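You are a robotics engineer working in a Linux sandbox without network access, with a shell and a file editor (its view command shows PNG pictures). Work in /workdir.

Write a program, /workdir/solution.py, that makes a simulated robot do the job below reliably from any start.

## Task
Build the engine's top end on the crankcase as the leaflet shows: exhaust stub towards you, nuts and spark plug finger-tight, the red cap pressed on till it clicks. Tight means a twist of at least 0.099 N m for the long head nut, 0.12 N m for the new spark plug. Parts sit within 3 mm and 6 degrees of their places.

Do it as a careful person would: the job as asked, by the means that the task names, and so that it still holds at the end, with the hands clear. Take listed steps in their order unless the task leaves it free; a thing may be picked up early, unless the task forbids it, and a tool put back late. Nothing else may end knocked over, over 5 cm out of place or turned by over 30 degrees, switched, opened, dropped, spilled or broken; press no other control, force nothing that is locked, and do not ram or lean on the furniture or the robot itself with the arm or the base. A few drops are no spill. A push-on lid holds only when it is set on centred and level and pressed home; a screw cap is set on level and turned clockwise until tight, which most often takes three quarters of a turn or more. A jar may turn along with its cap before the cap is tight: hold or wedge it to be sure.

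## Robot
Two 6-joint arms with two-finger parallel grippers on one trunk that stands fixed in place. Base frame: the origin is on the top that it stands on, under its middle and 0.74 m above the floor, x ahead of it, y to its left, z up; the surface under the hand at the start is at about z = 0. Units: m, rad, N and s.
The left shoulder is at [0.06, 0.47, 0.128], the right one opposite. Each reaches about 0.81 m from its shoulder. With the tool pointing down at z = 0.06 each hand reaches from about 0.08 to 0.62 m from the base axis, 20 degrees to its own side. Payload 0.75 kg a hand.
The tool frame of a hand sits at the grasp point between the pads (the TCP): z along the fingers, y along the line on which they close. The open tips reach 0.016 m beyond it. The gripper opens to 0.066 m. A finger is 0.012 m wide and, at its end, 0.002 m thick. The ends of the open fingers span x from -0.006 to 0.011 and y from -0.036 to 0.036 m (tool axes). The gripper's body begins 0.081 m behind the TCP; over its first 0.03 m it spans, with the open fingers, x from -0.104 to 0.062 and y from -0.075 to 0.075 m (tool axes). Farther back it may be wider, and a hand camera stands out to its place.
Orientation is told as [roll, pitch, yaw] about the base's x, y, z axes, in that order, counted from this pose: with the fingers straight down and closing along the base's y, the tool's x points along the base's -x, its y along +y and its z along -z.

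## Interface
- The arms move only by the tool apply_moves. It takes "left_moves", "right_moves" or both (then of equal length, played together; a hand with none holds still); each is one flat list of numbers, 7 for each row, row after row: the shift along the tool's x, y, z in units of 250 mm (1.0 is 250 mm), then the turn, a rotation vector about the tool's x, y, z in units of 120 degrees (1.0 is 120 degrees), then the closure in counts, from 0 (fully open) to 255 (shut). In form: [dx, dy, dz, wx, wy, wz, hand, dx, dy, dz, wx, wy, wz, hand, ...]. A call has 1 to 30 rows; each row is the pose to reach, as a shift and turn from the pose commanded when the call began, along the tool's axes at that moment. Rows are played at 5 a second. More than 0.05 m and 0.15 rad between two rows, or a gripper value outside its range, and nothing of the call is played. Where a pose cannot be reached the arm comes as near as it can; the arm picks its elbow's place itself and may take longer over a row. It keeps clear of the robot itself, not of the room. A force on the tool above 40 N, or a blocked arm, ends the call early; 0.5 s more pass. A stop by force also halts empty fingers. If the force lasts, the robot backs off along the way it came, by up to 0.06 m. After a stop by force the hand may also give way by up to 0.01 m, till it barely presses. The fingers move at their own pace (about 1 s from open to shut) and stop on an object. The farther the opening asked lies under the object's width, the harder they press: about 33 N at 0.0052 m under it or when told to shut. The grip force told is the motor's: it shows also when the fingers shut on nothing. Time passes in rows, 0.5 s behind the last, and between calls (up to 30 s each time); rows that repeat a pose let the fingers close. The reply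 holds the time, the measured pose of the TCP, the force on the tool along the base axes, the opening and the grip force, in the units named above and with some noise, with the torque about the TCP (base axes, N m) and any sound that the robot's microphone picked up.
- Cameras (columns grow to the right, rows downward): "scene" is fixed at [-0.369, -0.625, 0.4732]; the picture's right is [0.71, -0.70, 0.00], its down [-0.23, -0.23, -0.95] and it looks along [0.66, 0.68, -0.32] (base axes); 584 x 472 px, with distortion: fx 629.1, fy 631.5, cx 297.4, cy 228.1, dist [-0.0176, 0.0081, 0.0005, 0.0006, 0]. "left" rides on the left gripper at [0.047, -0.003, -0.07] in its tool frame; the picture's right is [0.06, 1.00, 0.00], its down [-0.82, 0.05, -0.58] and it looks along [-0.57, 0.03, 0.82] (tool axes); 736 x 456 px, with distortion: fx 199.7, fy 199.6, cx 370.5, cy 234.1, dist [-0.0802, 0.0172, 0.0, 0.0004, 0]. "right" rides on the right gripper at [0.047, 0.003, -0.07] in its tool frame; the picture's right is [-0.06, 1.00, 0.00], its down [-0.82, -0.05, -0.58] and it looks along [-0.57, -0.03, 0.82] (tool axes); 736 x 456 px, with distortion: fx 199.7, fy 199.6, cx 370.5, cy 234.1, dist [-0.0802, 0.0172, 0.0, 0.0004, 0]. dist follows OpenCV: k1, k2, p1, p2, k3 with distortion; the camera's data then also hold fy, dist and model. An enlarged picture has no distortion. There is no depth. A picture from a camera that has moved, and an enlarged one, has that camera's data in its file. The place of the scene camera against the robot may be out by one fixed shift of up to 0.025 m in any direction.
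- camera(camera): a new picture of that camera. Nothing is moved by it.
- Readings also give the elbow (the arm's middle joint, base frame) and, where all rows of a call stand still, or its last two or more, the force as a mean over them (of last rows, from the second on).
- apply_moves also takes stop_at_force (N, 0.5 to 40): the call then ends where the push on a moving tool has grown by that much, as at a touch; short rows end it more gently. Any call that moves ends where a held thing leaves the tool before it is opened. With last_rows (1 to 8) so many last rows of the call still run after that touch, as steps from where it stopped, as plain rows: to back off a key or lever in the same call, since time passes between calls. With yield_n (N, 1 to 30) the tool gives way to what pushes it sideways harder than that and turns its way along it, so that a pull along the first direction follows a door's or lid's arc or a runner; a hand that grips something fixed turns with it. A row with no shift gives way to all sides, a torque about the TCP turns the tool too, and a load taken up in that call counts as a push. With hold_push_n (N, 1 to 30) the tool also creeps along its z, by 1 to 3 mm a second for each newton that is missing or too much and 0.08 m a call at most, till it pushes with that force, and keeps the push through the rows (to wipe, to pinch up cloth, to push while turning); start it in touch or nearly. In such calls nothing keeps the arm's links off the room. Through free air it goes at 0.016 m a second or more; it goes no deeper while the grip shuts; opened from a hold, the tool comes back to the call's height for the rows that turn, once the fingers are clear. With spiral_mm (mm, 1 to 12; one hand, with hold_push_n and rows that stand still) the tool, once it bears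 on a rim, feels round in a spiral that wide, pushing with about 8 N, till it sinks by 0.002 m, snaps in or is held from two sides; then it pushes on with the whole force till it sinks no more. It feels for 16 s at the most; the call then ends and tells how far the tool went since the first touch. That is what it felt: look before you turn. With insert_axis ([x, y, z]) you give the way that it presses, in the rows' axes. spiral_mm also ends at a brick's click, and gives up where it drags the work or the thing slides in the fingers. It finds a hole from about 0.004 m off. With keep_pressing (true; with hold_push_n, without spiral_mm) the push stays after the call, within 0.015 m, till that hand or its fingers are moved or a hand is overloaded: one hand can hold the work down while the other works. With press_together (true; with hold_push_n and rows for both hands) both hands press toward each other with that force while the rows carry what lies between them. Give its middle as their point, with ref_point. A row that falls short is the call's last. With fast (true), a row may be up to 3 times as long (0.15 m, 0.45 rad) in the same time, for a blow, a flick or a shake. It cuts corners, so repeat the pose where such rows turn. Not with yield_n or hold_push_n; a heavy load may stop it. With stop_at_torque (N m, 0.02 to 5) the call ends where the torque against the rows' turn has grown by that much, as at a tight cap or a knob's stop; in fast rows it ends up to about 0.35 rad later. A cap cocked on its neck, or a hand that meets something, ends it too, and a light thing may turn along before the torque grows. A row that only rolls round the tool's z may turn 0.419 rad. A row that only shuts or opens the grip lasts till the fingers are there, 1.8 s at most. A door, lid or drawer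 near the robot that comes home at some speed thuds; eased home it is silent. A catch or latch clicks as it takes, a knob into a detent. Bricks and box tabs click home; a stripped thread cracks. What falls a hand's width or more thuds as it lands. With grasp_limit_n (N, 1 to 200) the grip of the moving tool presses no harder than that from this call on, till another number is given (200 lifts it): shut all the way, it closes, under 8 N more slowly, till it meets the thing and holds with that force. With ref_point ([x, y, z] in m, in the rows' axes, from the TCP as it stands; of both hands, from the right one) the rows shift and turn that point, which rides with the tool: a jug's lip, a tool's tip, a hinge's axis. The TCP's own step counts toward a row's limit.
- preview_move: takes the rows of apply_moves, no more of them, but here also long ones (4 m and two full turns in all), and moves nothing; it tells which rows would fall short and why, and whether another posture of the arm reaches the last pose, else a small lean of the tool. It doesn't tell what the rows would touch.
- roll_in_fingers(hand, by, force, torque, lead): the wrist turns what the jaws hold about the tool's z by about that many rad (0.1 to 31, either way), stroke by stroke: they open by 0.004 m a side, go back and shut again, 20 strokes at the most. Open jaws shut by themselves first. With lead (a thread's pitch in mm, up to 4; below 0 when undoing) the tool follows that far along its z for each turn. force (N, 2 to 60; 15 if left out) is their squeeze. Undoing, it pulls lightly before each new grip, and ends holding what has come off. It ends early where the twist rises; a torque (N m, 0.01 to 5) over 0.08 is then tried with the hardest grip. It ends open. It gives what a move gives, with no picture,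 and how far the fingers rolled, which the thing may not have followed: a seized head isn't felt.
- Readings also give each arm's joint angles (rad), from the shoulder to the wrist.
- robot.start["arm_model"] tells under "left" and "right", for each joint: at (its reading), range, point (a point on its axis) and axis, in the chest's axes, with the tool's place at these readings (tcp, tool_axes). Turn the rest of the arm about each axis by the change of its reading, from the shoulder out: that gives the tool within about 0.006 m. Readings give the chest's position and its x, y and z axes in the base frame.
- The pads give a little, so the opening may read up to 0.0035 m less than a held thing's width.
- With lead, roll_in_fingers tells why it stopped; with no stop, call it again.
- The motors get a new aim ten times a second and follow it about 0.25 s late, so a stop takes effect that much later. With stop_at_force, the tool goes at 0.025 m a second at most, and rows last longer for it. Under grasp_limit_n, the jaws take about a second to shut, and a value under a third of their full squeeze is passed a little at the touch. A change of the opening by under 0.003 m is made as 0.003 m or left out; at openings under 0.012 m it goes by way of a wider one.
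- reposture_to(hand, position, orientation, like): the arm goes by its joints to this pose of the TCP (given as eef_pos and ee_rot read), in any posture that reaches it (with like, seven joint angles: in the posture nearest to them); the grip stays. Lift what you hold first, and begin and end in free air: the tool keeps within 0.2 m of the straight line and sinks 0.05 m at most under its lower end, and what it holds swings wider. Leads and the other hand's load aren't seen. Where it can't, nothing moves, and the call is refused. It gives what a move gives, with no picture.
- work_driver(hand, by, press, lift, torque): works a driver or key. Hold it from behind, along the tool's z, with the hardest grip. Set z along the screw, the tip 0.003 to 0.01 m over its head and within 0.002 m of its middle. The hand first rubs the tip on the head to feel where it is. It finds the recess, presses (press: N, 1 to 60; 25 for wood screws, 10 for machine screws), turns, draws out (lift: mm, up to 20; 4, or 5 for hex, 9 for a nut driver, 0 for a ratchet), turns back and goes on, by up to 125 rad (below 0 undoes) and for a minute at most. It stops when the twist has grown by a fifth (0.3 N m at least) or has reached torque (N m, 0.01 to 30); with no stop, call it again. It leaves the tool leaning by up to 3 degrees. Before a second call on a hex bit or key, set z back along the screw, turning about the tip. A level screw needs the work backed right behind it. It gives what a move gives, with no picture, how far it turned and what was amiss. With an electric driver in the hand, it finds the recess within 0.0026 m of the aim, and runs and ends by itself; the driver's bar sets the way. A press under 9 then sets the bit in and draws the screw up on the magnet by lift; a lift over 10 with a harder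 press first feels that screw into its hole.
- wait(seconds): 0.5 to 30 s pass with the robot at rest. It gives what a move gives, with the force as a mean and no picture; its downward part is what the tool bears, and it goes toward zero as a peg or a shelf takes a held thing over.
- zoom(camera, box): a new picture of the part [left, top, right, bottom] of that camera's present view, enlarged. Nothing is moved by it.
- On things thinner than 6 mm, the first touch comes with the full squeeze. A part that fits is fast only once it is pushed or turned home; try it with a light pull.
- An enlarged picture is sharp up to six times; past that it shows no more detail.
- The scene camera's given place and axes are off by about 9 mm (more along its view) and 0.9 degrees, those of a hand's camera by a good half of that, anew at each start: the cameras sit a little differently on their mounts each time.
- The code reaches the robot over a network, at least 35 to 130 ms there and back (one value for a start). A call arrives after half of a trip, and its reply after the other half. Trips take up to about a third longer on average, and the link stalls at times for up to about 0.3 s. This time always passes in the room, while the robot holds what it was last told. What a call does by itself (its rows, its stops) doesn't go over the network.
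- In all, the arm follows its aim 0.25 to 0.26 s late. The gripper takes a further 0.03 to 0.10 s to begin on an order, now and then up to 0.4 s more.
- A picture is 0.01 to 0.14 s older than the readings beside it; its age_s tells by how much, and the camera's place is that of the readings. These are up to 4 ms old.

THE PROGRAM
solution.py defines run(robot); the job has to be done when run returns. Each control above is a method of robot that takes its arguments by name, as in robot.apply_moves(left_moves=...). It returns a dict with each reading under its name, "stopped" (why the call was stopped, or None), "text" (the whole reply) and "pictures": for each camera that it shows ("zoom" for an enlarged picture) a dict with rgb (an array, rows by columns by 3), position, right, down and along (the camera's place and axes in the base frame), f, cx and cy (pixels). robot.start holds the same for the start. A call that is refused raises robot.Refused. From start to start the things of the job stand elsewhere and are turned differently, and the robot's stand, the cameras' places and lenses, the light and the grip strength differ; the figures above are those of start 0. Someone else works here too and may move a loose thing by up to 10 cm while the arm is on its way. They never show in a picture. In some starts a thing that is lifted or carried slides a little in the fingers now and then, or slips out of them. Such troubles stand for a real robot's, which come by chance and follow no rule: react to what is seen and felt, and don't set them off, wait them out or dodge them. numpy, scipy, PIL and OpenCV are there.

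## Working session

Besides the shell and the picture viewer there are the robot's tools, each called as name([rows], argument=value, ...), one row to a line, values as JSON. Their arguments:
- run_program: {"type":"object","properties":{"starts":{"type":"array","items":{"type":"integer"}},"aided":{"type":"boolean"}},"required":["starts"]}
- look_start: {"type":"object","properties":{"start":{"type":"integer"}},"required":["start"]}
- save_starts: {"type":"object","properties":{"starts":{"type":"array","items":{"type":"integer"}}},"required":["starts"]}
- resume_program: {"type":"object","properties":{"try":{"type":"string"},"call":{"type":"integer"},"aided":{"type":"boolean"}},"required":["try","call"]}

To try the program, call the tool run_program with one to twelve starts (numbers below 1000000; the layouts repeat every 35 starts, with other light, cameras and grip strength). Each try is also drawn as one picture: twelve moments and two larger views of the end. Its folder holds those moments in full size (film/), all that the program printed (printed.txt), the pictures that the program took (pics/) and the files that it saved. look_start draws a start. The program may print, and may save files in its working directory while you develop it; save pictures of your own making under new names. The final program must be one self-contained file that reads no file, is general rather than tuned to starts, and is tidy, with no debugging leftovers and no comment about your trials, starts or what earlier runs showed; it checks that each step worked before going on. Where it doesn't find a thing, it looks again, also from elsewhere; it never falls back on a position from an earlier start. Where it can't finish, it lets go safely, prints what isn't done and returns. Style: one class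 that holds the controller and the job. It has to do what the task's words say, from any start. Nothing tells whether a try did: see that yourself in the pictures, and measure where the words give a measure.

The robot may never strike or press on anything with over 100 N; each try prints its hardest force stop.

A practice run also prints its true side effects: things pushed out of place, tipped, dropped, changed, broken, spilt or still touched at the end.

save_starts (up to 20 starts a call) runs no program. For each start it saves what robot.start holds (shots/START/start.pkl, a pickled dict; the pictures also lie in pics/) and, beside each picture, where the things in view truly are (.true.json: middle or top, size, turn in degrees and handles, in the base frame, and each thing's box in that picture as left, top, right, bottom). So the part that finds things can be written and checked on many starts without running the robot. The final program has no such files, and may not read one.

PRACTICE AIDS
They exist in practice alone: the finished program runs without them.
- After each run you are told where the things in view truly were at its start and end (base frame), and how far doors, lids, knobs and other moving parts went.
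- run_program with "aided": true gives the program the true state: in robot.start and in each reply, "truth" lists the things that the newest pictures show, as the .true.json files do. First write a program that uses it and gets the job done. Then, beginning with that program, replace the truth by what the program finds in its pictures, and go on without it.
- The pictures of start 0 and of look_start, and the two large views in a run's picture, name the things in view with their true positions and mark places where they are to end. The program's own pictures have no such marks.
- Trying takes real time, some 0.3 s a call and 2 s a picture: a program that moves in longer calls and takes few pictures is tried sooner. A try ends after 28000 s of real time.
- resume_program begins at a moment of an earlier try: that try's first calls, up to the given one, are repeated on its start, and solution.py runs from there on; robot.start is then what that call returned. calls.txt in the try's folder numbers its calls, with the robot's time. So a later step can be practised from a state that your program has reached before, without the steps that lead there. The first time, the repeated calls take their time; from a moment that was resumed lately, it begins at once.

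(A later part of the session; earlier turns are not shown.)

run_program(starts=[564,566,568,574,575,578,585,588,590,594])

```text
start 564: the program ran to its end; ended at 2229 s after 1429 calls; force stops 3, the hardest at 40 N; side effects: none; picture: runs/051_start564/film.png
truly, at the start (base frame, m): grey base gasket middle [0.289, 0.362, 0.016], turned -89.0 degrees; copper head gasket middle [0.491, 0.389, 0.016], turned -74.0 degrees; black cylinder barrel middle [0.409, 0.26, 0.035], turned -82.0 degrees; finned cylinder head middle [0.25, 0.259, 0.015], turned -91.0 degrees; hollow dowel middle [0.241, -0.268, 0.007], turned -139.0 degrees; thick washer middle [0.251, -0.054, 0.021], turned -89.0 degrees; thick washer middle [0.251, -0.098, 0.021], turned -89.0 degrees; hollow dowel middle [0.408, -0.014, 0.007], turned -172.0 degrees; thick washer middle [0.252, -0.142, 0.021], turned -89.0 degrees; hollow dowel middle [0.441, -0.102, 0.007], turned -12.0 degrees; thick washer middle [0.253, -0.186, 0.021], turned -89.0 degrees; long head nut middle [0.119, 0.036, 0.007], turned -25.0 degrees; long head nut middle [0.435, 0.13, 0.007], turned 53.0 degrees; long head nut middle [0.35, -0.247, 0.007], turned -35.0 degrees; long head nut middle [0.184, 0.064, 0.007], turned 147.0 degrees; new spark plug middle [0.473, 0.056, 0.01], turned -26.0 degrees
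truly, at the end (base frame, m): grey base gasket middle [0.295, 0.07, 0.069], turned 0.0 degrees; copper head gasket middle [0.295, 0.069, 0.14], turned -90.0 degrees; black cylinder barrel middle [0.28, 0.07, 0.104], turned -90.0 degrees; finned cylinder head middle [0.295, 0.069, 0.156], turned -90.0 degrees; thick washer middle [0.267, 0.042, 0.16], turned -22.0 degrees; thick washer middle [0.322, 0.042, 0.16], turned -113.0 degrees; hollow dowel middle [0.267, 0.098, 0.068], turned -169.0 degrees; thick washer middle [0.323, 0.098, 0.16], turned -136.0 degrees; hollow dowel middle [0.323, 0.042, 0.068], turned 65.0 degrees; thick washer middle [0.267, 0.098, 0.16], turned -127.0 degrees; long head nut middle [0.323, 0.042, 0.174], turned -41.0 degrees; long head nut middle [0.323, 0.098, 0.174], turned 179.0 degrees; long head nut middle [0.267, 0.098, 0.174], turned 159.0 degrees; long head nut middle [0.267, 0.042, 0.174], turned -116.0 degrees; new spark plug middle [0.295, 0.069, 0.193], turned 114.0 degrees; red plug cap middle [0.295, 0.069, 0.223], turned 53.0 degrees
The top end is built. Twists at the wrist in N m: nut 0.20, nut 0.21, nut 0.36, nut 0.23, plug 0.51.

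start 566: the program ran to its end; ended at 2244 s after 1457 calls; force stops 0; side effects: none; picture: runs/051_start566/film.png
truly, at the start (base frame, m): grey base gasket middle [0.249, 0.279, 0.016], turned -110.0 degrees; copper head gasket middle [0.369, 0.336, 0.016], turned -94.0 degrees; black cylinder barrel middle [0.32, 0.135, 0.035], turned 65.0 degrees; finned cylinder head middle [0.125, -0.058, 0.015], turned -12.0 degrees; hollow dowel middle [0.256, -0.22, 0.016], turned 52.0 degrees; thick washer middle [0.324, -0.153, 0.021], turned -92.0 degrees; hollow dowel middle [0.465, -0.02, 0.007], turned -103.0 degrees; thick washer middle [0.322, -0.197, 0.021], turned -92.0 degrees; hollow dowel middle [0.211, -0.009, 0.007], turned 176.0 degrees; thick washer middle [0.321, -0.241, 0.021], turned -92.0 degrees; hollow dowel middle [0.183, -0.299, 0.007], turned 23.0 degrees; thick washer middle [0.319, -0.285, 0.021], turned -92.0 degrees; long head nut middle [0.574, -0.226, 0.007], turned -169.0 degrees; long head nut middle [0.172, -0.159, 0.007], turned -9.0 degrees; long head nut middle [0.448, 0.024, 0.007], turned 51.0 degrees; long head nut middle [0.361, 0.043, 0.007], turned 20.0 degrees
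truly, at the end (base frame, m): grey base gasket middle [0.296, -0.03, 0.069], turned 90.0 degrees; copper head gasket middle [0.295, -0.03, 0.14], turned 90.0 degrees; black cylinder barrel middle [0.28, -0.03, 0.104], turned -90.0 degrees; finned cylinder head middle [0.295, -0.029, 0.156], turned -90.0 degrees; thick washer middle [0.267, -0.058, 0.16], turned 44.0 degrees; hollow dowel middle [0.267, -0.002, 0.139], turned -113.0 degrees; thick washer middle [0.267, -0.002, 0.16], turned -92.0 degrees; thick washer middle [0.323, -0.058, 0.16], turned -24.0 degrees; long head nut middle [0.267, -0.058, 0.174], turned 49.0 degrees; long head nut middle [0.267, -0.002, 0.174], turned -18.0 degrees; long head nut middle [0.323, -0.058, 0.174], turned 59.0 degrees; long head nut middle [0.323, -0.002, 0.174], turned -73.0 degrees; new spark plug middle [0.295, -0.029, 0.193], turned -164.0 degrees; red plug cap middle [0.295, -0.029, 0.223], turned -72.0 degrees; new shoe middle [0.255, -0.482, 0.014], turned -90.0 degrees; flange nut middle [0.295, -0.67, 0.093], turned -90.0 degrees
The top end is built. Twists at the wrist in N m: nut 0.21, nut 0.22, nut 0.23, nut 0.24, plug 0.21.

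start 568: the program ran to its end; ended at 2438 s after 1497 calls; force stops 1, the hardest at 41 N; side effects: none; picture: runs/051_start568/film.png
truly, at the start (base frame, m): grey base gasket middle [0.146, 0.329, 0.016], turned -105.0 degrees; copper head gasket middle [0.366, 0.357, 0.016], turned -73.0 degrees; black cylinder barrel middle [0.331, 0.209, 0.035], turned -7.0 degrees; finned cylinder head middle [0.053, 0.193, 0.015], turned 77.0 degrees; hollow dowel middle [0.414, -0.154, 0.007], turned -172.0 degrees; thick washer middle [0.258, -0.112, 0.021], turned -90.0 degrees; hollow dowel middle [0.448, -0.191, 0.007], turned 126.0 degrees; thick washer middle [0.258, -0.156, 0.021], turned -90.0 degrees; hollow dowel middle [0.511, -0.178, 0.007], turned -116.0 degrees; thick washer middle [0.258, -0.2, 0.021], turned -90.0 degrees; hollow dowel middle [0.143, -0.236, 0.007], turned -151.0 degrees; thick washer middle [0.258, -0.244, 0.021], turned -90.0 degrees; long head nut middle [0.343, 0.036, 0.007], turned -97.0 degrees; long head nut middle [0.31, -0.31, 0.007], turned 65.0 degrees; long head nut middle [0.4, -0.24, 0.011], turned 0.0 degrees; long head nut middle [0.396, -0.029, 0.007], turned -115.0 degrees
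truly, at the end (base frame, m): grey base gasket middle [0.244, 0.02, 0.069], turned 0.0 degrees; copper head gasket middle [0.244, 0.019, 0.14], turned 0.0 degrees; black cylinder barrel middle [0.23, 0.02, 0.104], turned -90.0 degrees; finned cylinder head middle [0.245, 0.02, 0.156], turned -90.0 degrees; hollow dowel middle [0.217, 0.048, 0.139], turned -80.0 degrees; hollow dowel middle [0.273, -0.008, 0.139], turned 172.0 degrees; thick washer middle [0.273, 0.048, 0.16], turned -46.0 degrees; hollow dowel middle [0.273, -0.008, 0.068], turned -107.0 degrees; thick washer middle [0.217, 0.048, 0.16], turned -110.0 degrees; long head nut middle [0.217, -0.008, 0.174], turned 158.0 degrees; long head nut middle [0.217, 0.048, 0.174], turned 165.0 degrees; long head nut middle [0.273, -0.008, 0.174], turned -111.0 degrees; long head nut middle [0.273, 0.048, 0.174], turned -169.0 degrees; new spark plug middle [0.245, 0.02, 0.193], turned -96.0 degrees; red plug cap middle [0.245, 0.02, 0.223], turned -91.0 degrees; flange nut middle [0.245, -0.62, 0.093], turned -90.0 degrees
Trying again: the dowel is no longer where it was.
The top end is built. Twists at the wrist in N m: nut 0.22, nut 0.23, nut 0.27, nut 0.21, plug 0.32.

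start 574: the program ran to its end; ended at 2045 s after 1278 calls; force stops 19, the hardest at 44 N; side effects: none; picture: runs/051_start574/film.png
truly, at the start (base frame, m): grey base gasket middle [0.129, 0.285, 0.016], turned -94.0 degrees; copper head gasket middle [0.414, 0.33, 0.016], turned -85.0 degrees; black cylinder barrel middle [0.355, 0.189, 0.035], turned 128.0 degrees; finned cylinder head middle [0.352, 0.054, 0.015], turned -71.0 degrees; hollow dowel middle [0.098, -0.081, 0.007], turned 147.0 degrees; thick washer middle [0.258, -0.112, 0.021], turned -90.0 degrees; hollow dowel middle [0.256, 0.188, 0.007], turned 44.0 degrees; thick washer middle [0.258, -0.156, 0.021], turned -90.0 degrees; hollow dowel middle [0.18, 0.086, 0.005], turned 72.0 degrees; thick washer middle [0.258, -0.2, 0.021], turned -90.0 degrees; hollow dowel middle [0.137, -0.176, 0.007], turned -65.0 degrees; thick washer middle [0.258, -0.244, 0.021], turned -90.0 degrees; long head nut middle [0.26, -0.341, 0.007], turned 94.0 degrees; long head nut middle [0.147, 0.053, 0.007], turned 131.0 degrees; long head nut middle [0.361, -0.326, 0.007], turned -89.0 degrees; long head nut middle [0.108, -0.318, 0.007], turned 64.0 degrees
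truly, at the end (base frame, m): grey base gasket middle [0.244, 0.02, 0.069], turned 0.0 degrees; copper head gasket middle [0.246, 0.02, 0.14], turned 0.0 degrees; black cylinder barrel middle [0.23, 0.02, 0.104], turned -90.0 degrees; finned cylinder head middle [0.245, 0.02, 0.156], turned 90.0 degrees; thick washer middle [0.217, -0.008, 0.16], turned 45.0 degrees; long head nut middle [0.273, -0.008, 0.174], turned -50.0 degrees; long head nut middle [0.217, 0.048, 0.174], turned -17.0 degrees; long head nut middle [0.273, 0.048, 0.174], turned 171.0 degrees; long head nut middle [0.108, -0.318, 0.007], turned 64.0 degrees; new spark plug middle [0.2, -0.303, 0.01], turned -105.0 degrees; red plug cap middle [0.101, -0.105, 0.01], turned -60.0 degrees; flange nut middle [0.245, -0.62, 0.093], turned -90.0 degrees; blue shoe spring middle [0.248, -0.593, 0.059], turned 175.0 degrees; clutch bell middle [0.245, -0.62, 0.061], turned -90.0 degrees; new shoe middle [0.31, -0.432, 0.014], turned -90.0 degrees; burnt shoe middle [0.226, -0.618, 0.049], turned 90.0 degrees
Trying again: the dowel is no longer where it was.
Trying again: the right hand is blocked.
Trying again: the right hand is blocked.
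Trying again: the right hand is blocked.
Trying again: the right hand is blocked.
Trying again: the right hand is blocked.
Trying again: the right hand is blocked.
Trying again: the right arm was stopped on its way.
Trying again: the right hand is blocked.
Stopped: the right hand is blocked. Not done: nut, plug, cap.

start 575: the program ran to its end; ended at 2398 s after 1579 calls; force stops 4, the hardest at 43 N; side effects: none; picture: runs/051_start575/film.png
truly, at the start (base frame, m): grey base gasket middle [0.319, 0.328, 0.016], turned -65.0 degrees; copper head gasket middle [0.435, 0.294, 0.016], turned -107.0 degrees; black cylinder barrel middle [0.408, 0.145, 0.035], turned -70.0 degrees; finned cylinder head middle [0.283, 0.184, 0.015], turned -89.0 degrees; hollow dowel middle [0.304, 0.106, 0.007], turned -60.0 degrees; thick washer middle [0.229, -0.221, 0.021], turned -89.0 degrees; hollow dowel middle [0.309, -0.227, 0.016], turned -116.0 degrees; thick washer middle [0.229, -0.265, 0.021], turned -89.0 degrees; hollow dowel middle [0.46, -0.003, 0.007], turned 17.0 degrees; thick washer middle [0.23, -0.309, 0.021], turned -89.0 degrees; hollow dowel middle [0.088, -0.031, 0.007], turned -162.0 degrees; thick washer middle [0.231, -0.353, 0.021], turned -89.0 degrees; long head nut middle [0.198, -0.086, 0.007], turned -139.0 degrees; long head nut middle [0.262, 0.032, 0.015], turned -145.0 degrees; long head nut middle [0.486, -0.177, 0.007], turned -36.0 degrees; long head nut middle [0.259, -0.27, 0.016], turned 130.0 degrees
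truly, at the end (base frame, m): grey base gasket middle [0.295, -0.03, 0.069], turned -179.0 degrees; copper head gasket middle [0.296, -0.03, 0.14], turned 90.0 degrees; black cylinder barrel middle [0.28, -0.03, 0.104], turned -90.0 degrees; finned cylinder head middle [0.294, -0.03, 0.156], turned -90.0 degrees; hollow dowel middle [0.323, -0.058, 0.068], turned -8.0 degrees; thick washer middle [0.267, -0.058, 0.16], turned -23.0 degrees; thick washer middle [0.323, -0.002, 0.16], turned -180.0 degrees; hollow dowel middle [0.267, -0.002, 0.139], turned 31.0 degrees; thick washer middle [0.267, -0.002, 0.16], turned -95.0 degrees; thick washer middle [0.323, -0.058, 0.16], turned -23.0 degrees; long head nut middle [0.323, -0.002, 0.174], turned -29.0 degrees; long head nut middle [0.267, -0.058, 0.174], turned 45.0 degrees; long head nut middle [0.267, -0.002, 0.174], turned -142.0 degrees; long head nut middle [0.323, -0.058, 0.174], turned -20.0 degrees; new spark plug middle [0.294, -0.03, 0.193], turned -88.0 degrees; red plug cap middle [0.294, -0.03, 0.223], turned -90.0 degrees
Trying again: the nut is no longer where it was.
Trying again: the nut is no longer where it was.
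The top end is built. Twists at the wrist in N m: nut 0.19, nut 0.27, nut 0.22, nut 0.25, plug 0.33.

start 578: the program ran to its end; ended at 2464 s after 1597 calls; force stops 2, the hardest at 40 N; side effects: none; picture: runs/051_start578/film.png
truly, at the start (base frame, m): grey base gasket middle [0.209, 0.382, 0.016], turned -87.0 degrees; copper head gasket middle [0.402, 0.406, 0.016], turned -75.0 degrees; black cylinder barrel middle [0.349, 0.274, 0.035], turned 79.0 degrees; finned cylinder head middle [0.163, 0.164, 0.015], turned 99.0 degrees; hollow dowel middle [0.418, 0.006, 0.007], turned 89.0 degrees; thick washer middle [0.308, -0.062, 0.021], turned -90.0 degrees; hollow dowel middle [0.344, -0.277, 0.007], turned -153.0 degrees; thick washer middle [0.308, -0.106, 0.021], turned -90.0 degrees; hollow dowel middle [0.262, 0.142, 0.015], turned -143.0 degrees; thick washer middle [0.308, -0.15, 0.021], turned -90.0 degrees; hollow dowel middle [0.208, -0.133, 0.007], turned 36.0 degrees; thick washer middle [0.308, -0.194, 0.021], turned -90.0 degrees; long head nut middle [0.485, -0.084, 0.007], turned 59.0 degrees; long head nut middle [0.147, 0.031, 0.007], turned 112.0 degrees; long head nut middle [0.275, -0.11, 0.016], turned -171.0 degrees; long head nut middle [0.253, -0.17, 0.016], turned -172.0 degrees
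truly, at the end (base frame, m): grey base gasket middle [0.294, 0.07, 0.069], turned 180.0 degrees; copper head gasket middle [0.296, 0.07, 0.14], turned 0.0 degrees; black cylinder barrel middle [0.28, 0.07, 0.104], turned -90.0 degrees; finned cylinder head middle [0.295, 0.07, 0.156], turned 90.0 degrees; hollow dowel middle [0.267, 0.098, 0.139], turned 100.0 degrees; thick washer middle [0.267, 0.098, 0.16], turned -160.0 degrees; thick washer middle [0.323, 0.098, 0.16], turned -131.0 degrees; thick washer middle [0.322, 0.042, 0.16], turned -158.0 degrees; long head nut middle [0.267, 0.098, 0.174], turned -78.0 degrees; long head nut middle [0.323, 0.098, 0.174], turned -134.0 degrees; long head nut middle [0.323, 0.042, 0.174], turned 55.0 degrees; long head nut middle [0.267, 0.042, 0.174], turned 136.0 degrees; new spark plug middle [0.295, 0.07, 0.193], turned 33.0 degrees; red plug cap middle [0.295, 0.07, 0.223], turned -95.0 degrees; flange nut middle [0.295, -0.57, 0.093], turned -90.0 degrees; blue shoe spring middle [0.297, -0.543, 0.059], turned 175.0 degrees
Trying again: the head slipped out of the fingers.
Trying again: the head slipped out of the fingers.
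Trying again: the cap is no longer where it was.
Trying again: the cap is no longer where it was.
The top end is built. Twists at the wrist in N m: nut 0.21, nut 0.24, nut 0.30, nut 0.25, plug 0.27.

start 585: the program ran to its end; ended at 1892 s after 1267 calls; force stops 2, the hardest at 40 N; side effects: none; picture: runs/051_start585/film.png
truly, at the start (base frame, m): grey base gasket middle [0.276, 0.421, 0.016], turned -110.0 degrees; copper head gasket middle [0.392, 0.422, 0.016], turned -117.0 degrees; black cylinder barrel middle [0.386, 0.226, 0.035], turned 35.0 degrees; finned cylinder head middle [0.206, 0.296, 0.015], turned -88.0 degrees; hollow dowel middle [0.433, 0.087, 0.007], turned 137.0 degrees; thick washer middle [0.258, -0.012, 0.021], turned -90.0 degrees; hollow dowel middle [0.131, 0.009, 0.007], turned -150.0 degrees; thick washer middle [0.258, -0.056, 0.021], turned -90.0 degrees; hollow dowel middle [0.371, 0.076, 0.007], turned 85.0 degrees; thick washer middle [0.258, -0.1, 0.021], turned -90.0 degrees; hollow dowel middle [0.122, 0.067, 0.007], turned -108.0 degrees; thick washer middle [0.258, -0.144, 0.021], turned -90.0 degrees; long head nut middle [0.438, -0.057, 0.007], turned -73.0 degrees; long head nut middle [0.197, -0.214, 0.007], turned -62.0 degrees; long head nut middle [0.447, -0.121, 0.007], turned -165.0 degrees; long head nut middle [0.096, -0.086, 0.007], turned -129.0 degrees
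truly, at the end (base frame, m): grey base gasket middle [0.245, 0.12, 0.069], turned 0.0 degrees; copper head gasket middle [0.244, 0.119, 0.14], turned 90.0 degrees; black cylinder barrel middle [0.23, 0.12, 0.104], turned -90.0 degrees; finned cylinder head middle [0.245, 0.12, 0.156], turned -90.0 degrees; hollow dowel middle [0.217, 0.148, 0.139], turned -157.0 degrees; thick washer middle [0.217, 0.092, 0.16], turned -66.0 degrees; long head nut middle [0.273, 0.092, 0.174], turned -110.0 degrees; long head nut middle [0.217, 0.148, 0.174], turned -136.0 degrees; long head nut middle [0.217, 0.092, 0.174], turned -145.0 degrees; new spark plug middle [0.245, 0.12, 0.193], turned -129.0 degrees; red plug cap middle [0.245, 0.12, 0.223], turned 72.0 degrees; flange nut middle [0.245, -0.52, 0.093], turned -90.0 degrees; blue shoe spring middle [0.247, -0.493, 0.059], turned 175.0 degrees; clutch bell middle [0.245, -0.52, 0.061], turned -90.0 degrees; worn shoe middle [0.264, -0.522, 0.049], turned -90.0 degrees; burnt shoe middle [0.226, -0.518, 0.049], turned 90.0 degrees
The top end is built. Twists at the wrist in N m: nut 0.21, nut 0.22, nut 0.31, nut 0.23, plug 0.61.

start 588: the program ran to its end; ended at 2247 s after 1480 calls; force stops 2, the hardest at 40 N; side effects: none; picture: runs/051_start588/film.png
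truly, at the start (base frame, m): grey base gasket middle [0.196, 0.337, 0.016], turned -88.0 degrees; copper head gasket middle [0.378, 0.338, 0.016], turned -94.0 degrees; black cylinder barrel middle [0.386, 0.12, 0.035], turned 29.0 degrees; finned cylinder head middle [0.247, 0.202, 0.015], turned 73.0 degrees; hollow dowel middle [0.377, -0.188, 0.016], turned 10.0 degrees; thick washer middle [0.258, -0.112, 0.021], turned -90.0 degrees; hollow dowel middle [0.097, -0.228, 0.007], turned 47.0 degrees; thick washer middle [0.258, -0.156, 0.021], turned -90.0 degrees; thick washer middle [0.258, -0.2, 0.021], turned -90.0 degrees; hollow dowel middle [0.031, -0.172, 0.007], turned -150.0 degrees; thick washer middle [0.258, -0.244, 0.021], turned -90.0 degrees; long head nut middle [0.159, 0.014, 0.007], turned 175.0 degrees; long head nut middle [0.428, -0.125, 0.007], turned 153.0 degrees; long head nut middle [0.344, 0.017, 0.007], turned 167.0 degrees; long head nut middle [0.358, -0.25, 0.016], turned -46.0 degrees; new spark plug middle [0.382, -0.055, 0.01], turned -56.0 degrees
truly, at the end (base frame, m): grey base gasket middle [0.244, 0.02, 0.069], turned 0.0 degrees; copper head gasket middle [0.244, 0.02, 0.14], turned 0.0 degrees; black cylinder barrel middle [0.23, 0.02, 0.104], turned -90.0 degrees; finned cylinder head middle [0.245, 0.02, 0.156], turned -91.0 degrees; hollow dowel middle [0.273, -0.008, 0.139], turned 30.0 degrees; thick washer middle [0.273, 0.048, 0.16], turned -117.0 degrees; thick washer middle [0.217, 0.048, 0.16], turned -111.0 degrees; long head nut middle [0.217, 0.048, 0.174], turned -20.0 degrees; long head nut middle [0.273, -0.008, 0.174], turned 108.0 degrees; long head nut middle [0.217, -0.008, 0.174], turned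 -136.0 degrees; long head nut middle [0.273, 0.048, 0.174], turned -115.0 degrees; new spark plug middle [0.245, 0.02, 0.193], turned -32.0 degrees; red plug cap middle [0.245, 0.02, 0.223], turned -84.0 degrees; flange nut middle [0.245, -0.62, 0.093], turned -90.0 degrees; blue shoe spring middle [0.248, -0.593, 0.059], turned 175.0 degrees; clutch bell middle [0.245, -0.62, 0.061], turned -90.0 degrees
Trying again: a place is out of the right arm's reach.
The top end is built. Twists at the wrist in N m: nut 0.23, nut 0.22, nut 0.27, nut 0.27, plug 0.24.

start 590: the program ran to its end; ended at 2176 s after 1496 calls; force stops 0; side effects: none; picture: runs/051_start590/film.png
truly, at the start (base frame, m): grey base gasket middle [0.252, 0.272, 0.016], turned -89.0 degrees; copper head gasket middle [0.384, 0.362, 0.016], turned -102.0 degrees; black cylinder barrel middle [0.365, 0.213, 0.035], turned -16.0 degrees; finned cylinder head middle [0.128, 0.24, 0.015], turned 120.0 degrees; hollow dowel middle [0.417, -0.167, 0.016], turned 54.0 degrees; thick washer middle [0.293, -0.131, 0.021], turned -91.0 degrees; thick washer middle [0.293, -0.175, 0.021], turned -91.0 degrees; hollow dowel middle [0.297, -0.076, 0.007], turned 17.0 degrees; thick washer middle [0.292, -0.219, 0.021], turned -91.0 degrees; hollow dowel middle [0.343, -0.263, 0.016], turned 64.0 degrees; thick washer middle [0.291, -0.263, 0.021], turned -91.0 degrees; long head nut middle [0.484, 0.003, 0.007], turned 118.0 degrees; long head nut middle [0.147, 0.14, 0.007], turned 104.0 degrees; long head nut middle [0.404, 0.119, 0.007], turned 148.0 degrees; long head nut middle [0.418, 0.019, 0.007], turned 9.0 degrees; new spark plug middle [0.17, -0.014, 0.01], turned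 145.0 degrees
truly, at the end (base frame, m): grey base gasket middle [0.295, 0.02, 0.069], turned -180.0 degrees; copper head gasket middle [0.296, 0.019, 0.14], turned 0.0 degrees; black cylinder barrel middle [0.28, 0.02, 0.104], turned -90.0 degrees; finned cylinder head middle [0.295, 0.02, 0.156], turned 90.0 degrees; hollow dowel middle [0.323, -0.008, 0.068], turned 46.0 degrees; thick washer middle [0.267, 0.048, 0.16], turned 66.0 degrees; hollow dowel middle [0.267, 0.048, 0.068], turned 130.0 degrees; thick washer middle [0.267, -0.008, 0.16], turned -44.0 degrees; thick washer middle [0.323, 0.048, 0.16], turned 112.0 degrees; thick washer middle [0.323, -0.008, 0.16], turned -180.0 degrees; long head nut middle [0.323, -0.008, 0.174], turned -167.0 degrees; long head nut middle [0.267, -0.008, 0.174], turned -7.0 degrees; long head nut middle [0.323, 0.048, 0.174], turned -11.0 degrees; long head nut middle [0.267, 0.048, 0.174], turned -125.0 degrees; new spark plug middle [0.295, 0.02, 0.193], turned 145.0 degrees; red plug cap middle [0.295, 0.02, 0.223], turned -81.0 degrees
Trying again: the dowel is no longer where it was.
Trying again: the nut does not go on.
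The top end is built. Twists at the wrist in N m: nut 0.23, nut 0.25, nut 0.28, nut 0.22, plug 0.25.

start 594: the program ran to its end; ended at 2609 s after 1631 calls; force stops 7, the hardest at 40 N; side effects: none; picture: runs/051_start594/film.png
truly, at the start (base frame, m): grey base gasket middle [0.267, 0.184, 0.016], turned -124.0 degrees; copper head gasket middle [0.438, 0.313, 0.016], turned -61.0 degrees; black cylinder barrel middle [0.406, 0.134, 0.035], turned -149.0 degrees; finned cylinder head middle [0.572, 0.287, 0.015], turned -112.0 degrees; hollow dowel middle [0.461, -0.294, 0.007], turned 128.0 degrees; thick washer middle [0.301, -0.168, 0.021], turned -92.0 degrees; hollow dowel middle [0.41, -0.111, 0.007], turned 142.0 degrees; thick washer middle [0.3, -0.212, 0.021], turned -92.0 degrees; hollow dowel middle [0.399, -0.37, 0.007], turned -165.0 degrees; thick washer middle [0.298, -0.256, 0.021], turned -92.0 degrees; hollow dowel middle [0.463, -0.215, 0.007], turned 95.0 degrees; thick washer middle [0.297, -0.3, 0.021], turned -92.0 degrees; long head nut middle [0.176, -0.315, 0.007], turned 69.0 degrees; long head nut middle [0.469, -0.119, 0.007], turned -65.0 degrees; long head nut middle [0.414, 0.016, 0.007], turned 67.0 degrees; long head nut middle [0.477, -0.368, 0.007], turned 51.0 degrees
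truly, at the end (base frame, m): grey base gasket middle [0.295, -0.029, 0.069], turned -180.0 degrees; copper head gasket middle [0.295, -0.03, 0.14], turned 179.0 degrees; black cylinder barrel middle [0.28, -0.03, 0.104], turned -90.0 degrees; finned cylinder head middle [0.295, -0.03, 0.156], turned -90.0 degrees; thick washer middle [0.323, -0.002, 0.16], turned -26.0 degrees; hollow dowel middle [0.267, -0.002, 0.139], turned 110.0 degrees; hollow dowel middle [0.323, -0.058, 0.068], turned 67.0 degrees; thick washer middle [0.323, -0.058, 0.16], turned -24.0 degrees; long head nut middle [0.267, -0.058, 0.174], turned 51.0 degrees; long head nut middle [0.323, -0.002, 0.174], turned 175.0 degrees; long head nut middle [0.267, -0.002, 0.174], turned -64.0 degrees; long head nut middle [0.323, -0.058, 0.174], turned -32.0 degrees; new spark plug middle [0.295, -0.03, 0.193], turned 81.0 degrees; red plug cap middle [0.295, -0.03, 0.223], turned -164.0 degrees; new shoe middle [0.255, -0.482, 0.014], turned -90.0 degrees; flange nut middle [0.295, -0.67, 0.093], turned -90.0 degrees
Trying again: it found no way there; nothing moved.
The top end is built. Twists at the wrist in N m: nut 0.23, nut 0.21, nut 0.22, nut 0.23, plug 0.24.
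```

```bash
cd /workdir && cmp solution.py final.py && tail -75 runs/051_start574/calls.txt | awk '{printf "%s | ", $0} END {print ""}' | cut -c1-3000; ls runs/051_start574/pics | grep png | sort -n | tail -30 | tr '\n' ' '; cat src/c_arm.py
```

```text
1204 1900.8 s reposture_to | 1205 1901.8 s apply_moves | 1206 1902.7 s reposture_to | 1207 1903.9 s reposture_to | 1208 1904.7 s reposture_to | 1209 1905.5 s apply_moves | 1210 1906.3 s reposture_to | 1211 1910.3 s apply_moves | 1212 1911.8 s apply_moves | 1213 1918.6 s apply_moves | 1214 1919.4 s apply_moves | 1215 1919.5 s zoom | 1216 1926.0 s apply_moves | 1217 1928.0 s apply_moves | 1218 1928.0 s zoom | 1219 1931.3 s apply_moves | 1220 1931.4 s zoom | 1221 1932.2 s reposture_to | 1222 1933.5 s apply_moves | 1223 1934.4 s reposture_to | 1224 1935.6 s reposture_to | 1225 1936.4 s reposture_to | 1226 1937.2 s apply_moves | 1227 1938.1 s reposture_to | 1228 1942.3 s apply_moves | 1229 1943.8 s apply_moves | 1230 1948.3 s apply_moves | 1231 1948.4 s zoom | 1232 1954.6 s apply_moves | 1233 1956.3 s apply_moves | 1234 1956.4 s zoom | 1235 1959.6 s apply_moves | 1236 1959.7 s zoom | 1237 1960.6 s reposture_to | 1238 1962.2 s apply_moves | 1239 1963.0 s reposture_to | 1240 1963.8 s reposture_to | 1241 1964.7 s apply_moves | 1242 1965.5 s reposture_to | 1243 1969.7 s apply_moves | 1244 1971.4 s apply_moves | 1245 1975.9 s apply_moves | 1246 1976.0 s zoom | 1247 1982.4 s apply_moves | 1248 1987.9 s apply_moves | 1249 1988.0 s zoom | 1250 1991.9 s apply_moves | 1251 1992.0 s zoom | 1252 1992.8 s reposture_to | 1253 1993.9 s apply_moves | 1254 1994.8 s reposture_to | 1255 1996.0 s reposture_to | 1256 1996.8 s reposture_to | 1257 1997.6 s apply_moves | 1258 1998.4 s reposture_to | 1259 2002.5 s apply_moves | 1260 2003.9 s apply_moves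 | 1261 2010.8 s apply_moves | 1262 2012.7 s apply_moves | 1263 2012.8 s zoom | 1264 2019.8 s apply_moves | 1265 2025.1 s apply_moves | 1266 2025.2 s zoom | 1267 2029.1 s apply_moves | 1268 2029.2 s zoom | 1269 2030.0 s reposture_to | 1270 2031.1 s apply_moves | 1271 2031.9 s reposture_to | 1272 2033.0 s reposture_to | 1273 2034.2 s reposture_to | 1274 2035.0 s reposture_to | 1275 2035.8 s apply_moves | 1276 2036.6 s reposture_to | 1277 2040.7 s apply_moves | 1278 2044.7 s apply_moves | 
1153_zoom.png 1164_zoom.png 1172_zoom.png 1180_zoom.png 1189_zoom.png 1199_zoom.png 1204_zoom.png 1207_zoom.png 1209_zoom.png 1223_zoom.png 1226_zoom.png 1228_zoom.png 1242_zoom.png 1245_zoom.png 1247_zoom.png 1259_zoom.png 1262_zoom.png 1264_zoom.png 1278_zoom.png 1281_zoom.png 1283_zoom.png 1294_zoom.png 1298_zoom.png 1300_zoom.png 1310_zoom.png 1313_zoom.png 1315_zoom.png 1327_zoom.png 1330_zoom.png 1332_zoom.png class EngineBuilder:
    """The controller of the two arms and the job that they do."""

    def __init__(self, robot):
        self.robot = robot
        self.reading = robot.start
        self.troubles = (RuntimeError, ValueError, cv2.error, robot.Refused)
        self.arms = {}
        for hand in SIDE:
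            told = self.told_pose(hand)
            shot = robot.start["pictures"][hand]
            self.arms[hand] = Record(aim=told, closure=0, errors=np.zeros(len(ERROR_SPREAD)), lag=np.zeros((2, 6)),
                                     lens=self.lens_of(shot), mount=inverse(told) @ self.told_camera(shot), bench_tint=None,
                                     held=None, grip=None, width=0.0, origin=None)
        self.things = [thing("mast", frame(), fixed=True)]
        self.things += [thing("arm base", frame(shoulder_of(hand) * [1, 1, 0]), fixed=True) for hand in SIDE]
        self.engine = None
        self.wall = np.inf
        self.spares = []
        self.doubts = []
        self.trying, self.failed = [], []
        self.slipped = self.fallen = None
        self.heard = ""
        self.dice = np.random.default_rng(0)

    def note(self, *words):
        pass

    # ---- readings and the arms' own errors ----

    def told_pose(self, hand):
        axes = Rotation.from_euler("xyz", self.reading[hand + "_ee_rot"]).as_matrix() @ POINT_DOWN
        return frame(self.reading[hand + "_eef_pos"], axes)

    @staticmethod
    def told_camera(shot):
        axes = np.array([shot["right"], shot["down"], shot["along"]], float).T
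        return frame(shot["position"], Rotation.from_matrix(axes).as_matrix())

    @staticmethod
    def joint_signs(hand):
        return np.array([-SIDE[hand], 1, 1, -SIDE[hand], 1, -SIDE[hand]])

    def told_joints(self, hand):
        return np.delete(self.reading[hand + "_joint angles"], 2) * self.joint_signs(hand)

    def joint_errors(self, hand, q, errors=None):
        """What the joints truly stand off their readings: fixed offsets, and sag under the arm's weight."""
        errors = self.arms[hand].errors if errors is None else errors
        pose, elbow, wrist = linkage(hand, q)
        out = np.array([np.cos(q[0]), np.sin(q[0]), 0])
        bend = np.zeros(6)
        bend[1] = errors[12] * ((wrist - shoulder_of(hand)) @ out - 0.4) / 0.4
        bend[2] = errors[13] * ((wrist - elbow) @ out - 0.28) / 0.28
        bend[4] = errors[14] * (about_z(q[0]) @ about_y(q[1] + q[2]) @ about_z(q[3]))[:, 1] @ np.cross(UP, pose[:3, 2])
        return errors[:6] + bend

    def footing(self, hand, errors=None):
        """How the arm's base is shifted and tilted."""
        errors = self.arms[hand].errors if errors is None else errors
        return frame(shoulder_of(hand) + errors[15:18], turn([*errors[18:20], 0])) @ frame(-shoulder_of(hand))

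    def true_tool(self, hand, q, errors=None):
        return self.footing(hand, errors) @ tool_at(hand, q + self.joint_errors(hand, q, errors))

    def true_camera(self, hand, q, errors=None):
        errors = self.arms[hand].errors if errors is None else errors
        return self.true_tool(hand, q, errors) @ nudged(self.arms[hand].mount, errors[6:12])

    def tool(self, hand):
        """Where the tool truly is."""
        return self.true_tool(hand, self.told_joints(hand))

    def joints_for(self, hand, pose):
        """The joint readings at which the tool truly has this pose."""
        q = joints_at(hand, inverse(self.footing(hand)) @ pose)
        return q - self.joint_errors(hand, q - self.arms[hand].errors[:6])

    # ---- moving ----

    def order(self, control, **arguments):
        self.reading = control(**arguments)
        self.heard += str(self.reading.get("heard") or "")

    def resting_aim(self, hand):
        """The commanded pose of an arm that has been stopped."""
        return tool_at(hand, self.aim_for(hand, self.told_joints(hand), 0))

    def play(self, hand, path, **options):
        """Plays joint readings as rows; tells why the arm was stopped, or None."""
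        arm = self.arms[hand]
        poses = [tool_at(hand, q) for q in path]
        for first in range(0, len(poses), 30):
            rows = []
            for pose in poses[first:first + 30]:
                step = inverse(arm.aim) @ pose
                rows += [*step[:3, 3] / 0.25, *turn_of(step[:3, :3]) / np.radians(120), arm.closure]
            self.order(self.robot.apply_moves, **{hand + "_moves": [float(v) for v in rows]}, **options)
            arm.aim = pose
            if self.reading["stopped"]:
                arm.aim = self.resting_aim(hand)
                self.note("stopped", hand, self.reading["stopped"])
                return self.reading["stopped"]
            if "out of reach" in self.reading["text"]:
                self.note("OUT OF REACH", path[-1])
                self.anchor(hand, self.aim_for(hand, self.told_joints(hand), 0))
                return "out of reach"
        return None

    def anchor(self, hand, q):
        """Sends an arm to joint readings in absolute terms, so that its commanded pose is known again."""
        pose = tool_at(hand, q)
        like = np.insert(q * self.joint_signs(hand), 2, 0.0)
        angles = Rotation.from_matrix(pose[:3, :3] @ POINT_DOWN).as_euler("xyz")
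        self.order(self.robot.reposture_to, hand=hand, position=pose[:3, 3].tolist(), orientation=angles.tolist(),
                   like=like.tolist())
        self.arms[hand].aim = self.resting_aim(hand) if self.reading["stopped"] else pose

    def rows_along(self, hand, corners, pace=1.0):
        """Joint readings from the present aim through the corners, spaced so that each makes one row."""
        last = joints_at(hand, self.arms[hand].aim)
        rows = []
        for corner in corners:
            count = 1
            while True:
                leg = [last + (corner - last) * k / count for k in range(count + 1)]
                poses = [tool_at(hand, q) for q in leg]
                steps = np.array([step_between(a, b) for a, b in zip(poses, poses[1:])])
                excess = max(np.linalg.norm(steps[:, :3], axis=1).max() / 0.046,
                             np.linalg.norm(steps[:, 3:], axis=1).max() / 0.14,
                             np.abs(corner - last).max() / count / 0.2) / pace
                if excess <= 1:
                    break
                count = max(count + 1, int(count * excess))
            rows += leg[1:]
            last = corner
        return rows

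    # ---- pictures ----

    @staticmethod
    def lens_of(shot):
        height, width = np.shape(shot["rgb"])[:2]
        return dict(fx=shot["f"], fy=shot.get("fy", shot["f"]), cx=shot["cx"], cy=shot["cy"], dist=shot.get("dist"),
                    size=np.array([width, height]))

    def picture(self, hand, box=None):
        if box is None:
            shot = self.robot.camera(camera=hand)["pictures"][hand]
        else:
            shot = self.robot.zoom(camera=hand, box=[int(round(v)) for v in box])["pictures"]["zoom"]
        q = self.told_joints(hand)
        return Record(rgb=np.asarray(shot["rgb"], np.uint8), hand=hand, joints=q, pose=self.true_camera(hand, q),
                      fingers=fingers_of(self.tool(hand), self.opening(hand) + 4 * MM * (self.arms[hand].held is not None)),
                      **self.lens_of(shot))

    def view(self, hand, q=None):
        """What a hand's camera would see at the joint readings q, or sees now."""
        return Record(pose=self.true_camera(hand, self.told_joints(hand) if q is None else q), **self.arms[hand].lens)

    def close_up(self, hand, points, margin):
        """An enlarged picture that shows the points and a margin round them."""
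        view = self.view(hand)
        pixels = project(view, np.reshape(points, (-1, 1, 3)) + margin * np.r_[view.pose[:3, :2].T, -view.pose[:3, :2].T])
        pixels = np.clip(pixels.reshape(-1, 2), 0, view.size)
        share = np.clip((np.ptp(pixels, axis=0) / view.size).max(), 1 / 6, 1)
        corner = np.clip((pixels.min(0) + pixels.max(0)) / 2 - share * view.size / 2, 0, (1 - share) * view.size)
        return self.picture(hand, [*corner, *(corner + share * view.size)])
```

```bash
cd /workdir && cat src/g_move.py
```

```text
    # ---- keeping clear of things ----

    def reach(self, hand, pose):
        """The joint readings for a pose, or None where the arm cannot take it."""
        q = self.joints_for(hand, pose)
        return q if (q > JOINT_LOW).all() and (q < JOINT_HIGH).all() else None

    def reach_leaning(self, hand, pose, most=0.7, elbow=0.0):
        """The joint readings for a pose, with the tool leaning towards the shoulder till the elbow is bent that far."""
        axis = unit(np.cross(UP, shoulder_of(hand) - pose[:3, 3]))
        for angle in np.arange(0, most, 0.012):
            q = self.reach(hand, frame(pose[:3, 3], turn(axis * angle) @ pose[:3, :3]))
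            if q is not None and q[2] >= elbow:
                return q
        return None

    def within_reach(self, hand, pose, point):
        """The pose, leaned a little about a point of its frame where the arm would else be all but straight."""
        pivot = carry(pose, point)
        axis = unit(np.cross(UP, shoulder_of(hand) - pivot))
        for angle in np.arange(0, 0.056, 0.005):
            leaned = frame(pivot, turn(axis * angle)) @ frame(-pivot) @ pose
            if self.joints_for(hand, leaned)[2] > JOINT_LOW[2] + 0.1:
                break
        return leaned

    def gaps(self, hand, q, opening, load=None, skip=(), floor=0.0):
        """How near the arm and its load (a thing in the tool's frame) come to a floor, the wall and each thing close by."""
        tool = self.true_tool(hand, q)
        _, elbow, wrist = linkage(hand, q + self.arms[hand].errors[:6])
        finger = FINGER_BALLS + [0, opening / 2, 0, 0]
        balls = np.r_[finger, finger * [1, -1, 1, 1], BODY_BALLS]
        if load is not None:
            balls = np.r_[balls, np.pad(carry(load.pose, load.shape.points), ((0, 0), (0, 1)))]
        points = np.r_[carry(tool, balls[:, :3]), np.linspace(wrist, elbow, 7)]
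        radii = np.r_[balls[:, 3], np.full(7, 0.045)]
        gaps = [(points[:, 2] - radii).min() - floor, self.wall - (points[:, 0] + radii).max()]
        for item in self.things:
            if not any(item is other for other in skip):
                near = np.linalg.norm(points - middle_of(item), axis=1) - radii < item.shape.radius + 0.03
                if near.any():
                    gaps.append((distance_to(item, points[near]) - radii[near]).min())
        return np.array(gaps)

    def opening(self, hand):
        return self.reading[hand + "_opening"]

    def room_at(self, hand, q, opening, load):
        """How far an arm and its load stay from everything, and above the height for travelling."""
        return self.gaps(hand, q, opening, load, floor=TRAVEL_FLOOR).min()

    def way_up(self, hand, pose, opening, load):
        """Joint readings from a pose straight up, each with the room there, as far as free air or the arm's reach."""
        elbow = 0.0
        for rise in np.arange(0, 0.25, 8 * MM):
            q = self.reach_leaning(hand, shifted(pose, rise * UP), elbow=elbow * (rise > 0.01))
            if q is None:
                return
            room, elbow = self.room_at(hand, q, opening, load), min(EASY_ELBOW, q[2] - 0.01)
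            yield q, room
            if room > FREE_AIR:
                return

    def shaft(self, hand, pose, opening, load=None):
        """Joint readings from a pose straight up into free air, or None."""
        way = list(self.way_up(hand, pose, opening, load))
        return [q for q, _ in way] if way and way[-1][1] > FREE_AIR else None

    def squeeze(self, hand, pose, opening, skip):
        """How narrowly an empty hand passes other things on its way straight down to a pose; infinite where it does not."""
        gaps = np.array([self.gaps(hand, q, opening, skip=skip).min() for q in self.shaft(hand, pose, opening) or []])
        if not len(gaps) or gaps.min() < np.clip(gaps[0] - 0.3 * MM, -BRUSH, 0):
            return np.inf
        return 12 * np.exp(-gaps[3:] / (3 * MM)).max(initial=0)

    def free_air_over(self, hand, pose, least=FREE_AIR / 2):
        """Joint readings from a pose straight up into free air or, failing that, to the roomiest place on the way."""
        way = list(self.way_up(hand, pose, self.opening(hand), self.arms[hand].grip))
        rooms = [room for _, room in way]
        if not way or max(rooms) < least:
            raise RuntimeError(f"the {hand} arm has no way up from a place")
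        return [q for q, _ in way[:np.argmax(rooms) + 1]]

    def route(self, hand, start, goal):
        """Corners of a way between two joint readings that keeps clear of everything."""
        def gap(q):
            return self.room_at(hand, q, self.opening(hand), self.arms[hand].grip)

        room = min(TRAVEL_GAP, gap(start) - 2 * MM, gap(goal) - 2 * MM)

        def clear(a, b, ample):
            count = int(np.abs(b - a) @ [0.6, 0.6, 0.45, 0.25, 0.25, 0.12] / 0.012) + 2
            shares = np.linspace(0, 1, count)[np.argsort(np.arange(count) * 0.618 % 1)]
            return all(gap(a + (b - a) * share) >= min(ample, room + 0.1 * ample * count * min(share, 1 - share))
                       for share in shares)

        def ways_up(q):
            higher = [self.reach_leaning(hand, shifted(self.true_tool(hand, q), rise * UP), elbow=EASY_ELBOW)
                      for rise in (0.04, 0.1, 0.16)]
            higher = [above for above in higher if above is not None] + [np.array([q[0], -0.35, 1.75, 0, 1.6, q[5]])]
            return [higher[:count] for count in range(len(higher) + 1)] + [higher[-1:]]

        ups, downs = ways_up(start), ways_up(goal)
        ways = [[*ups[a], *downs[b][::-1]] for a, b in sorted(np.ndindex(len(ups), len(downs)), key=sum)]
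        detours = np.clip((start + goal) / 2 + self.dice.normal(0, [0.3, 0.25, 0.3, 0.3, 0.3, 1.2], (150, 6)),
                          JOINT_LOW + 0.1, JOINT_HIGH - 0.1)
        ends = np.array([tool_at(hand, q)[:3, 3] for q in (start, goal)])
        detours = sorted(detours, key=lambda via: np.linalg.norm(ends - tool_at(hand, via)[:3, 3], axis=1).sum())[:110]
        detours = [[*ups[k % 2], via, *downs[k % 2][::-1]] for k, via in enumerate(detours)]
        for ample, choice in ((2, ways), (1, ways), (1, detours), (0.5, ways), (0.5, detours)):
            for way in choice:
                if all(clear(*leg, ample * TRAVEL_GAP) for leg in zip([start, *way], [*way, goal])):
                    return [*way, goal]
        raise RuntimeError(f"no clear way for the {hand} arm")

    # ---- moving precisely with joints that stick ----

    def aim_for(self, hand, q, heading):
        """Where joints that move by their heading's sign have to be aimed for friction to leave them at q."""
        outreach = np.linalg.norm((linkage(hand, q)[2] - shoulder_of(hand))[:2])
        band = JOINT_BAND + JOINT_BAND_BY_OUTREACH * outreach + self.arms[hand].lag
        return q + band.mean(0) + heading * (band[1] - band[0]) / 2

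    def learn_lag(self, hand, goal, heading):
        miss = goal - self.told_joints(hand)
        arm = self.arms[hand]
        arm.lag = np.clip(arm.lag + miss * np.abs(heading) * (0.4 + 0.2 * np.array([-heading, heading])), -0.016, 0.016)

    def follow(self, hand, path, pace=1.0):
        """Takes the joints through a path of readings; tells why they were stopped, or None."""
        last, heading = self.told_joints(hand), np.zeros(6)
        aims = []
        for q in path:
            moves = np.abs(q - last) > 1.5 * MM
            heading, last = np.where(moves, np.sign(q - last), heading), np.where(moves, q, last)
            aims.append(self.aim_for(hand, q, heading))
        return self.play(hand, self.rows_along(hand, aims, pace))

    def move(self, hand, path):
        """Follows a path to its end. Friction in a stretched arm can read as a push: such an arm goes on, the shoulder first."""
        for _ in range(5):
            corners = np.array([self.told_joints(hand), *path])
            stopped = self.follow(hand, path)
            if not stopped:
                return
            self.relax(hand)
            self.check_hold(hand)
            if self.told_joints(hand)[2] > EASY_ELBOW + 0.1:
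                break
            away = np.linalg.norm(corners - self.told_joints(hand), axis=1)
            path = path[np.argmin(away[:-1] + away[1:] - np.linalg.norm(np.diff(corners, axis=0), axis=1)):]
            self.step_joints(hand, np.clip(path[0] - self.told_joints(hand), -0.05, 0) * np.eye(6)[1], False)
        raise RuntimeError(f"the {hand} arm was stopped on its way")

    def travel(self, hand, goal):
        """Takes an arm through free air, with the other one out of its way."""
        self.park(OTHER[hand])
        self.move(hand, self.route(hand, self.told_joints(hand), goal))

    def park(self, hand):
        if np.linalg.norm(self.tool(hand)[:3, 3] - self.park_pose(hand)[:3, 3]) > 0.05:
            self.move(hand, self.route(hand, self.told_joints(hand), self.reach(hand, self.park_pose(hand))))

    def rise(self, hand):
        within = np.clip(self.told_joints(hand), JOINT_LOW + 0.02, JOINT_HIGH - 0.02)
        self.move(hand, self.free_air_over(hand, self.true_tool(hand, within), -np.inf))

    def descend(self, hand, pose):
        """Travels to the free air over a pose and comes straight down to it."""
        path = self.free_air_over(hand, pose)
        self.travel(hand, path[-1])
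        if len(path) > 1:
            self.move(hand, path[-2::-1])

    def correction(self, hand, pose, point, tolerance):
        """What is amiss with the tool's pose, in tolerances, and the joints' change that mends it with the fewest big joints."""
        q, at = self.told_joints(hand), frame(point)
        now = self.tool(hand) @ at
        miss = step_between(now, pose @ at) / tolerance
        slopes = np.array([step_between(now, self.true_tool(hand, q + d) @ at) / tolerance for d in 1e-4 * np.eye(6)]).T / 1e-4
        for joints in ([3, 4, 5], [0, 3, 4, 5], [0, 2, 3, 4, 5], [0, 1, 2, 3, 4, 5]):
            change = np.zeros(6)
            part = slopes[:, joints]
            change[joints] = np.linalg.solve(part.T @ part + 400 * np.eye(len(joints)), part.T @ miss)
            if np.linalg.norm(slopes @ change - miss) < 0.8:
                break
        return miss, np.clip(q + change, JOINT_LOW, JOINT_HIGH) - q

    def step_joints(self, hand, change, learn=True):
        heading = np.sign(change) * (np.abs(change) > 1.0 * MM)
        goal = self.told_joints(hand) + change
        self.anchor(hand, self.aim_for(hand, goal, heading))
        if learn and not self.reading["stopped"]:
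            self.learn_lag(hand, goal, heading)

    def relax(self, hand):
        """Aims the joints where they stand, so that the tool presses no more."""
        self.step_joints(hand, np.zeros(6))

    def settle(self, hand, pose, point=(0, 0, 0), sideways=0.5 * MM, upwards=1.0 * MM, tilt=0.012, tries=8):
        """Brings the tool to a pose, minding most where a point of its frame lies; tells what is amiss, in tolerances."""
        tolerance, stops = np.array([sideways, sideways, upwards, tilt, tilt, tilt]), 0
        for attempt in range(tries + 1):
            miss, change = self.correction(hand, pose, point, tolerance)
            if np.linalg.norm(miss) < 1.2 + 0.08 * attempt or attempt == tries:
                self.note("  settled", attempt, (miss * tolerance * 1e3).round(1))
                return np.linalg.norm(miss)
            if np.abs(change).max() > 0.08:
                self.glide(hand, pose)
            else:
                self.step_joints(hand, change)
            stops += bool(self.reading["stopped"])
            if stops == 2:
                raise RuntimeError(f"the {hand} hand is blocked")

    def line_to(self, hand, pose):
        """Joint readings that take the tool straight to a pose."""
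        now = self.tool(hand)
        step = step_between(now, pose)
        count = int(np.linalg.norm(step[:3]) / (6 * MM)) + 1
        path = [self.reach_leaning(hand, nudged(now, step * (k + 1) / count)) for k in range(count)]
        if any(q is None for q in path):
            raise RuntimeError(f"a place is out of the {hand} arm's reach")
        return path

    def glide(self, hand, pose):
        self.move(hand, self.line_to(hand, pose))

    def press(self, hand, pose, point, force):
        """Moves the tool to a pose and bears down there with a point of its frame; tells how far above the pose that stays."""
        path = self.line_to(hand, pose)
        heights = [carry(self.true_tool(hand, path[-1] + d), point)[2] for d in 1e-4 * np.eye(7, 6)]
        give = force * (heights[-1] - np.array(heights[:6])) / 1e-4 / JOINT_STIFFNESS
        shares = [*np.linspace(0, 1, 2 + int(force / 5))[1:], 1]
        self.follow(hand, path + [path[-1] + give * share for share in shares])
        miss = carry(self.tool(hand), point) - carry(pose, point)
        self.note("  pressed", force, (miss * 1e3).round(1), self.reading[hand + "_ft_force"], self.heard)
        return miss[2]

    def set_opening(self, hand, opening):
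        arm = self.arms[hand]
        closure = float(np.clip(255 * (1 - opening / FULL_OPENING), 0, 255))
        if closure != arm.closure:
            arm.closure = closure
            self.order(self.robot.apply_moves, **{hand + "_moves": [0.0] * 6 + [closure]})
```

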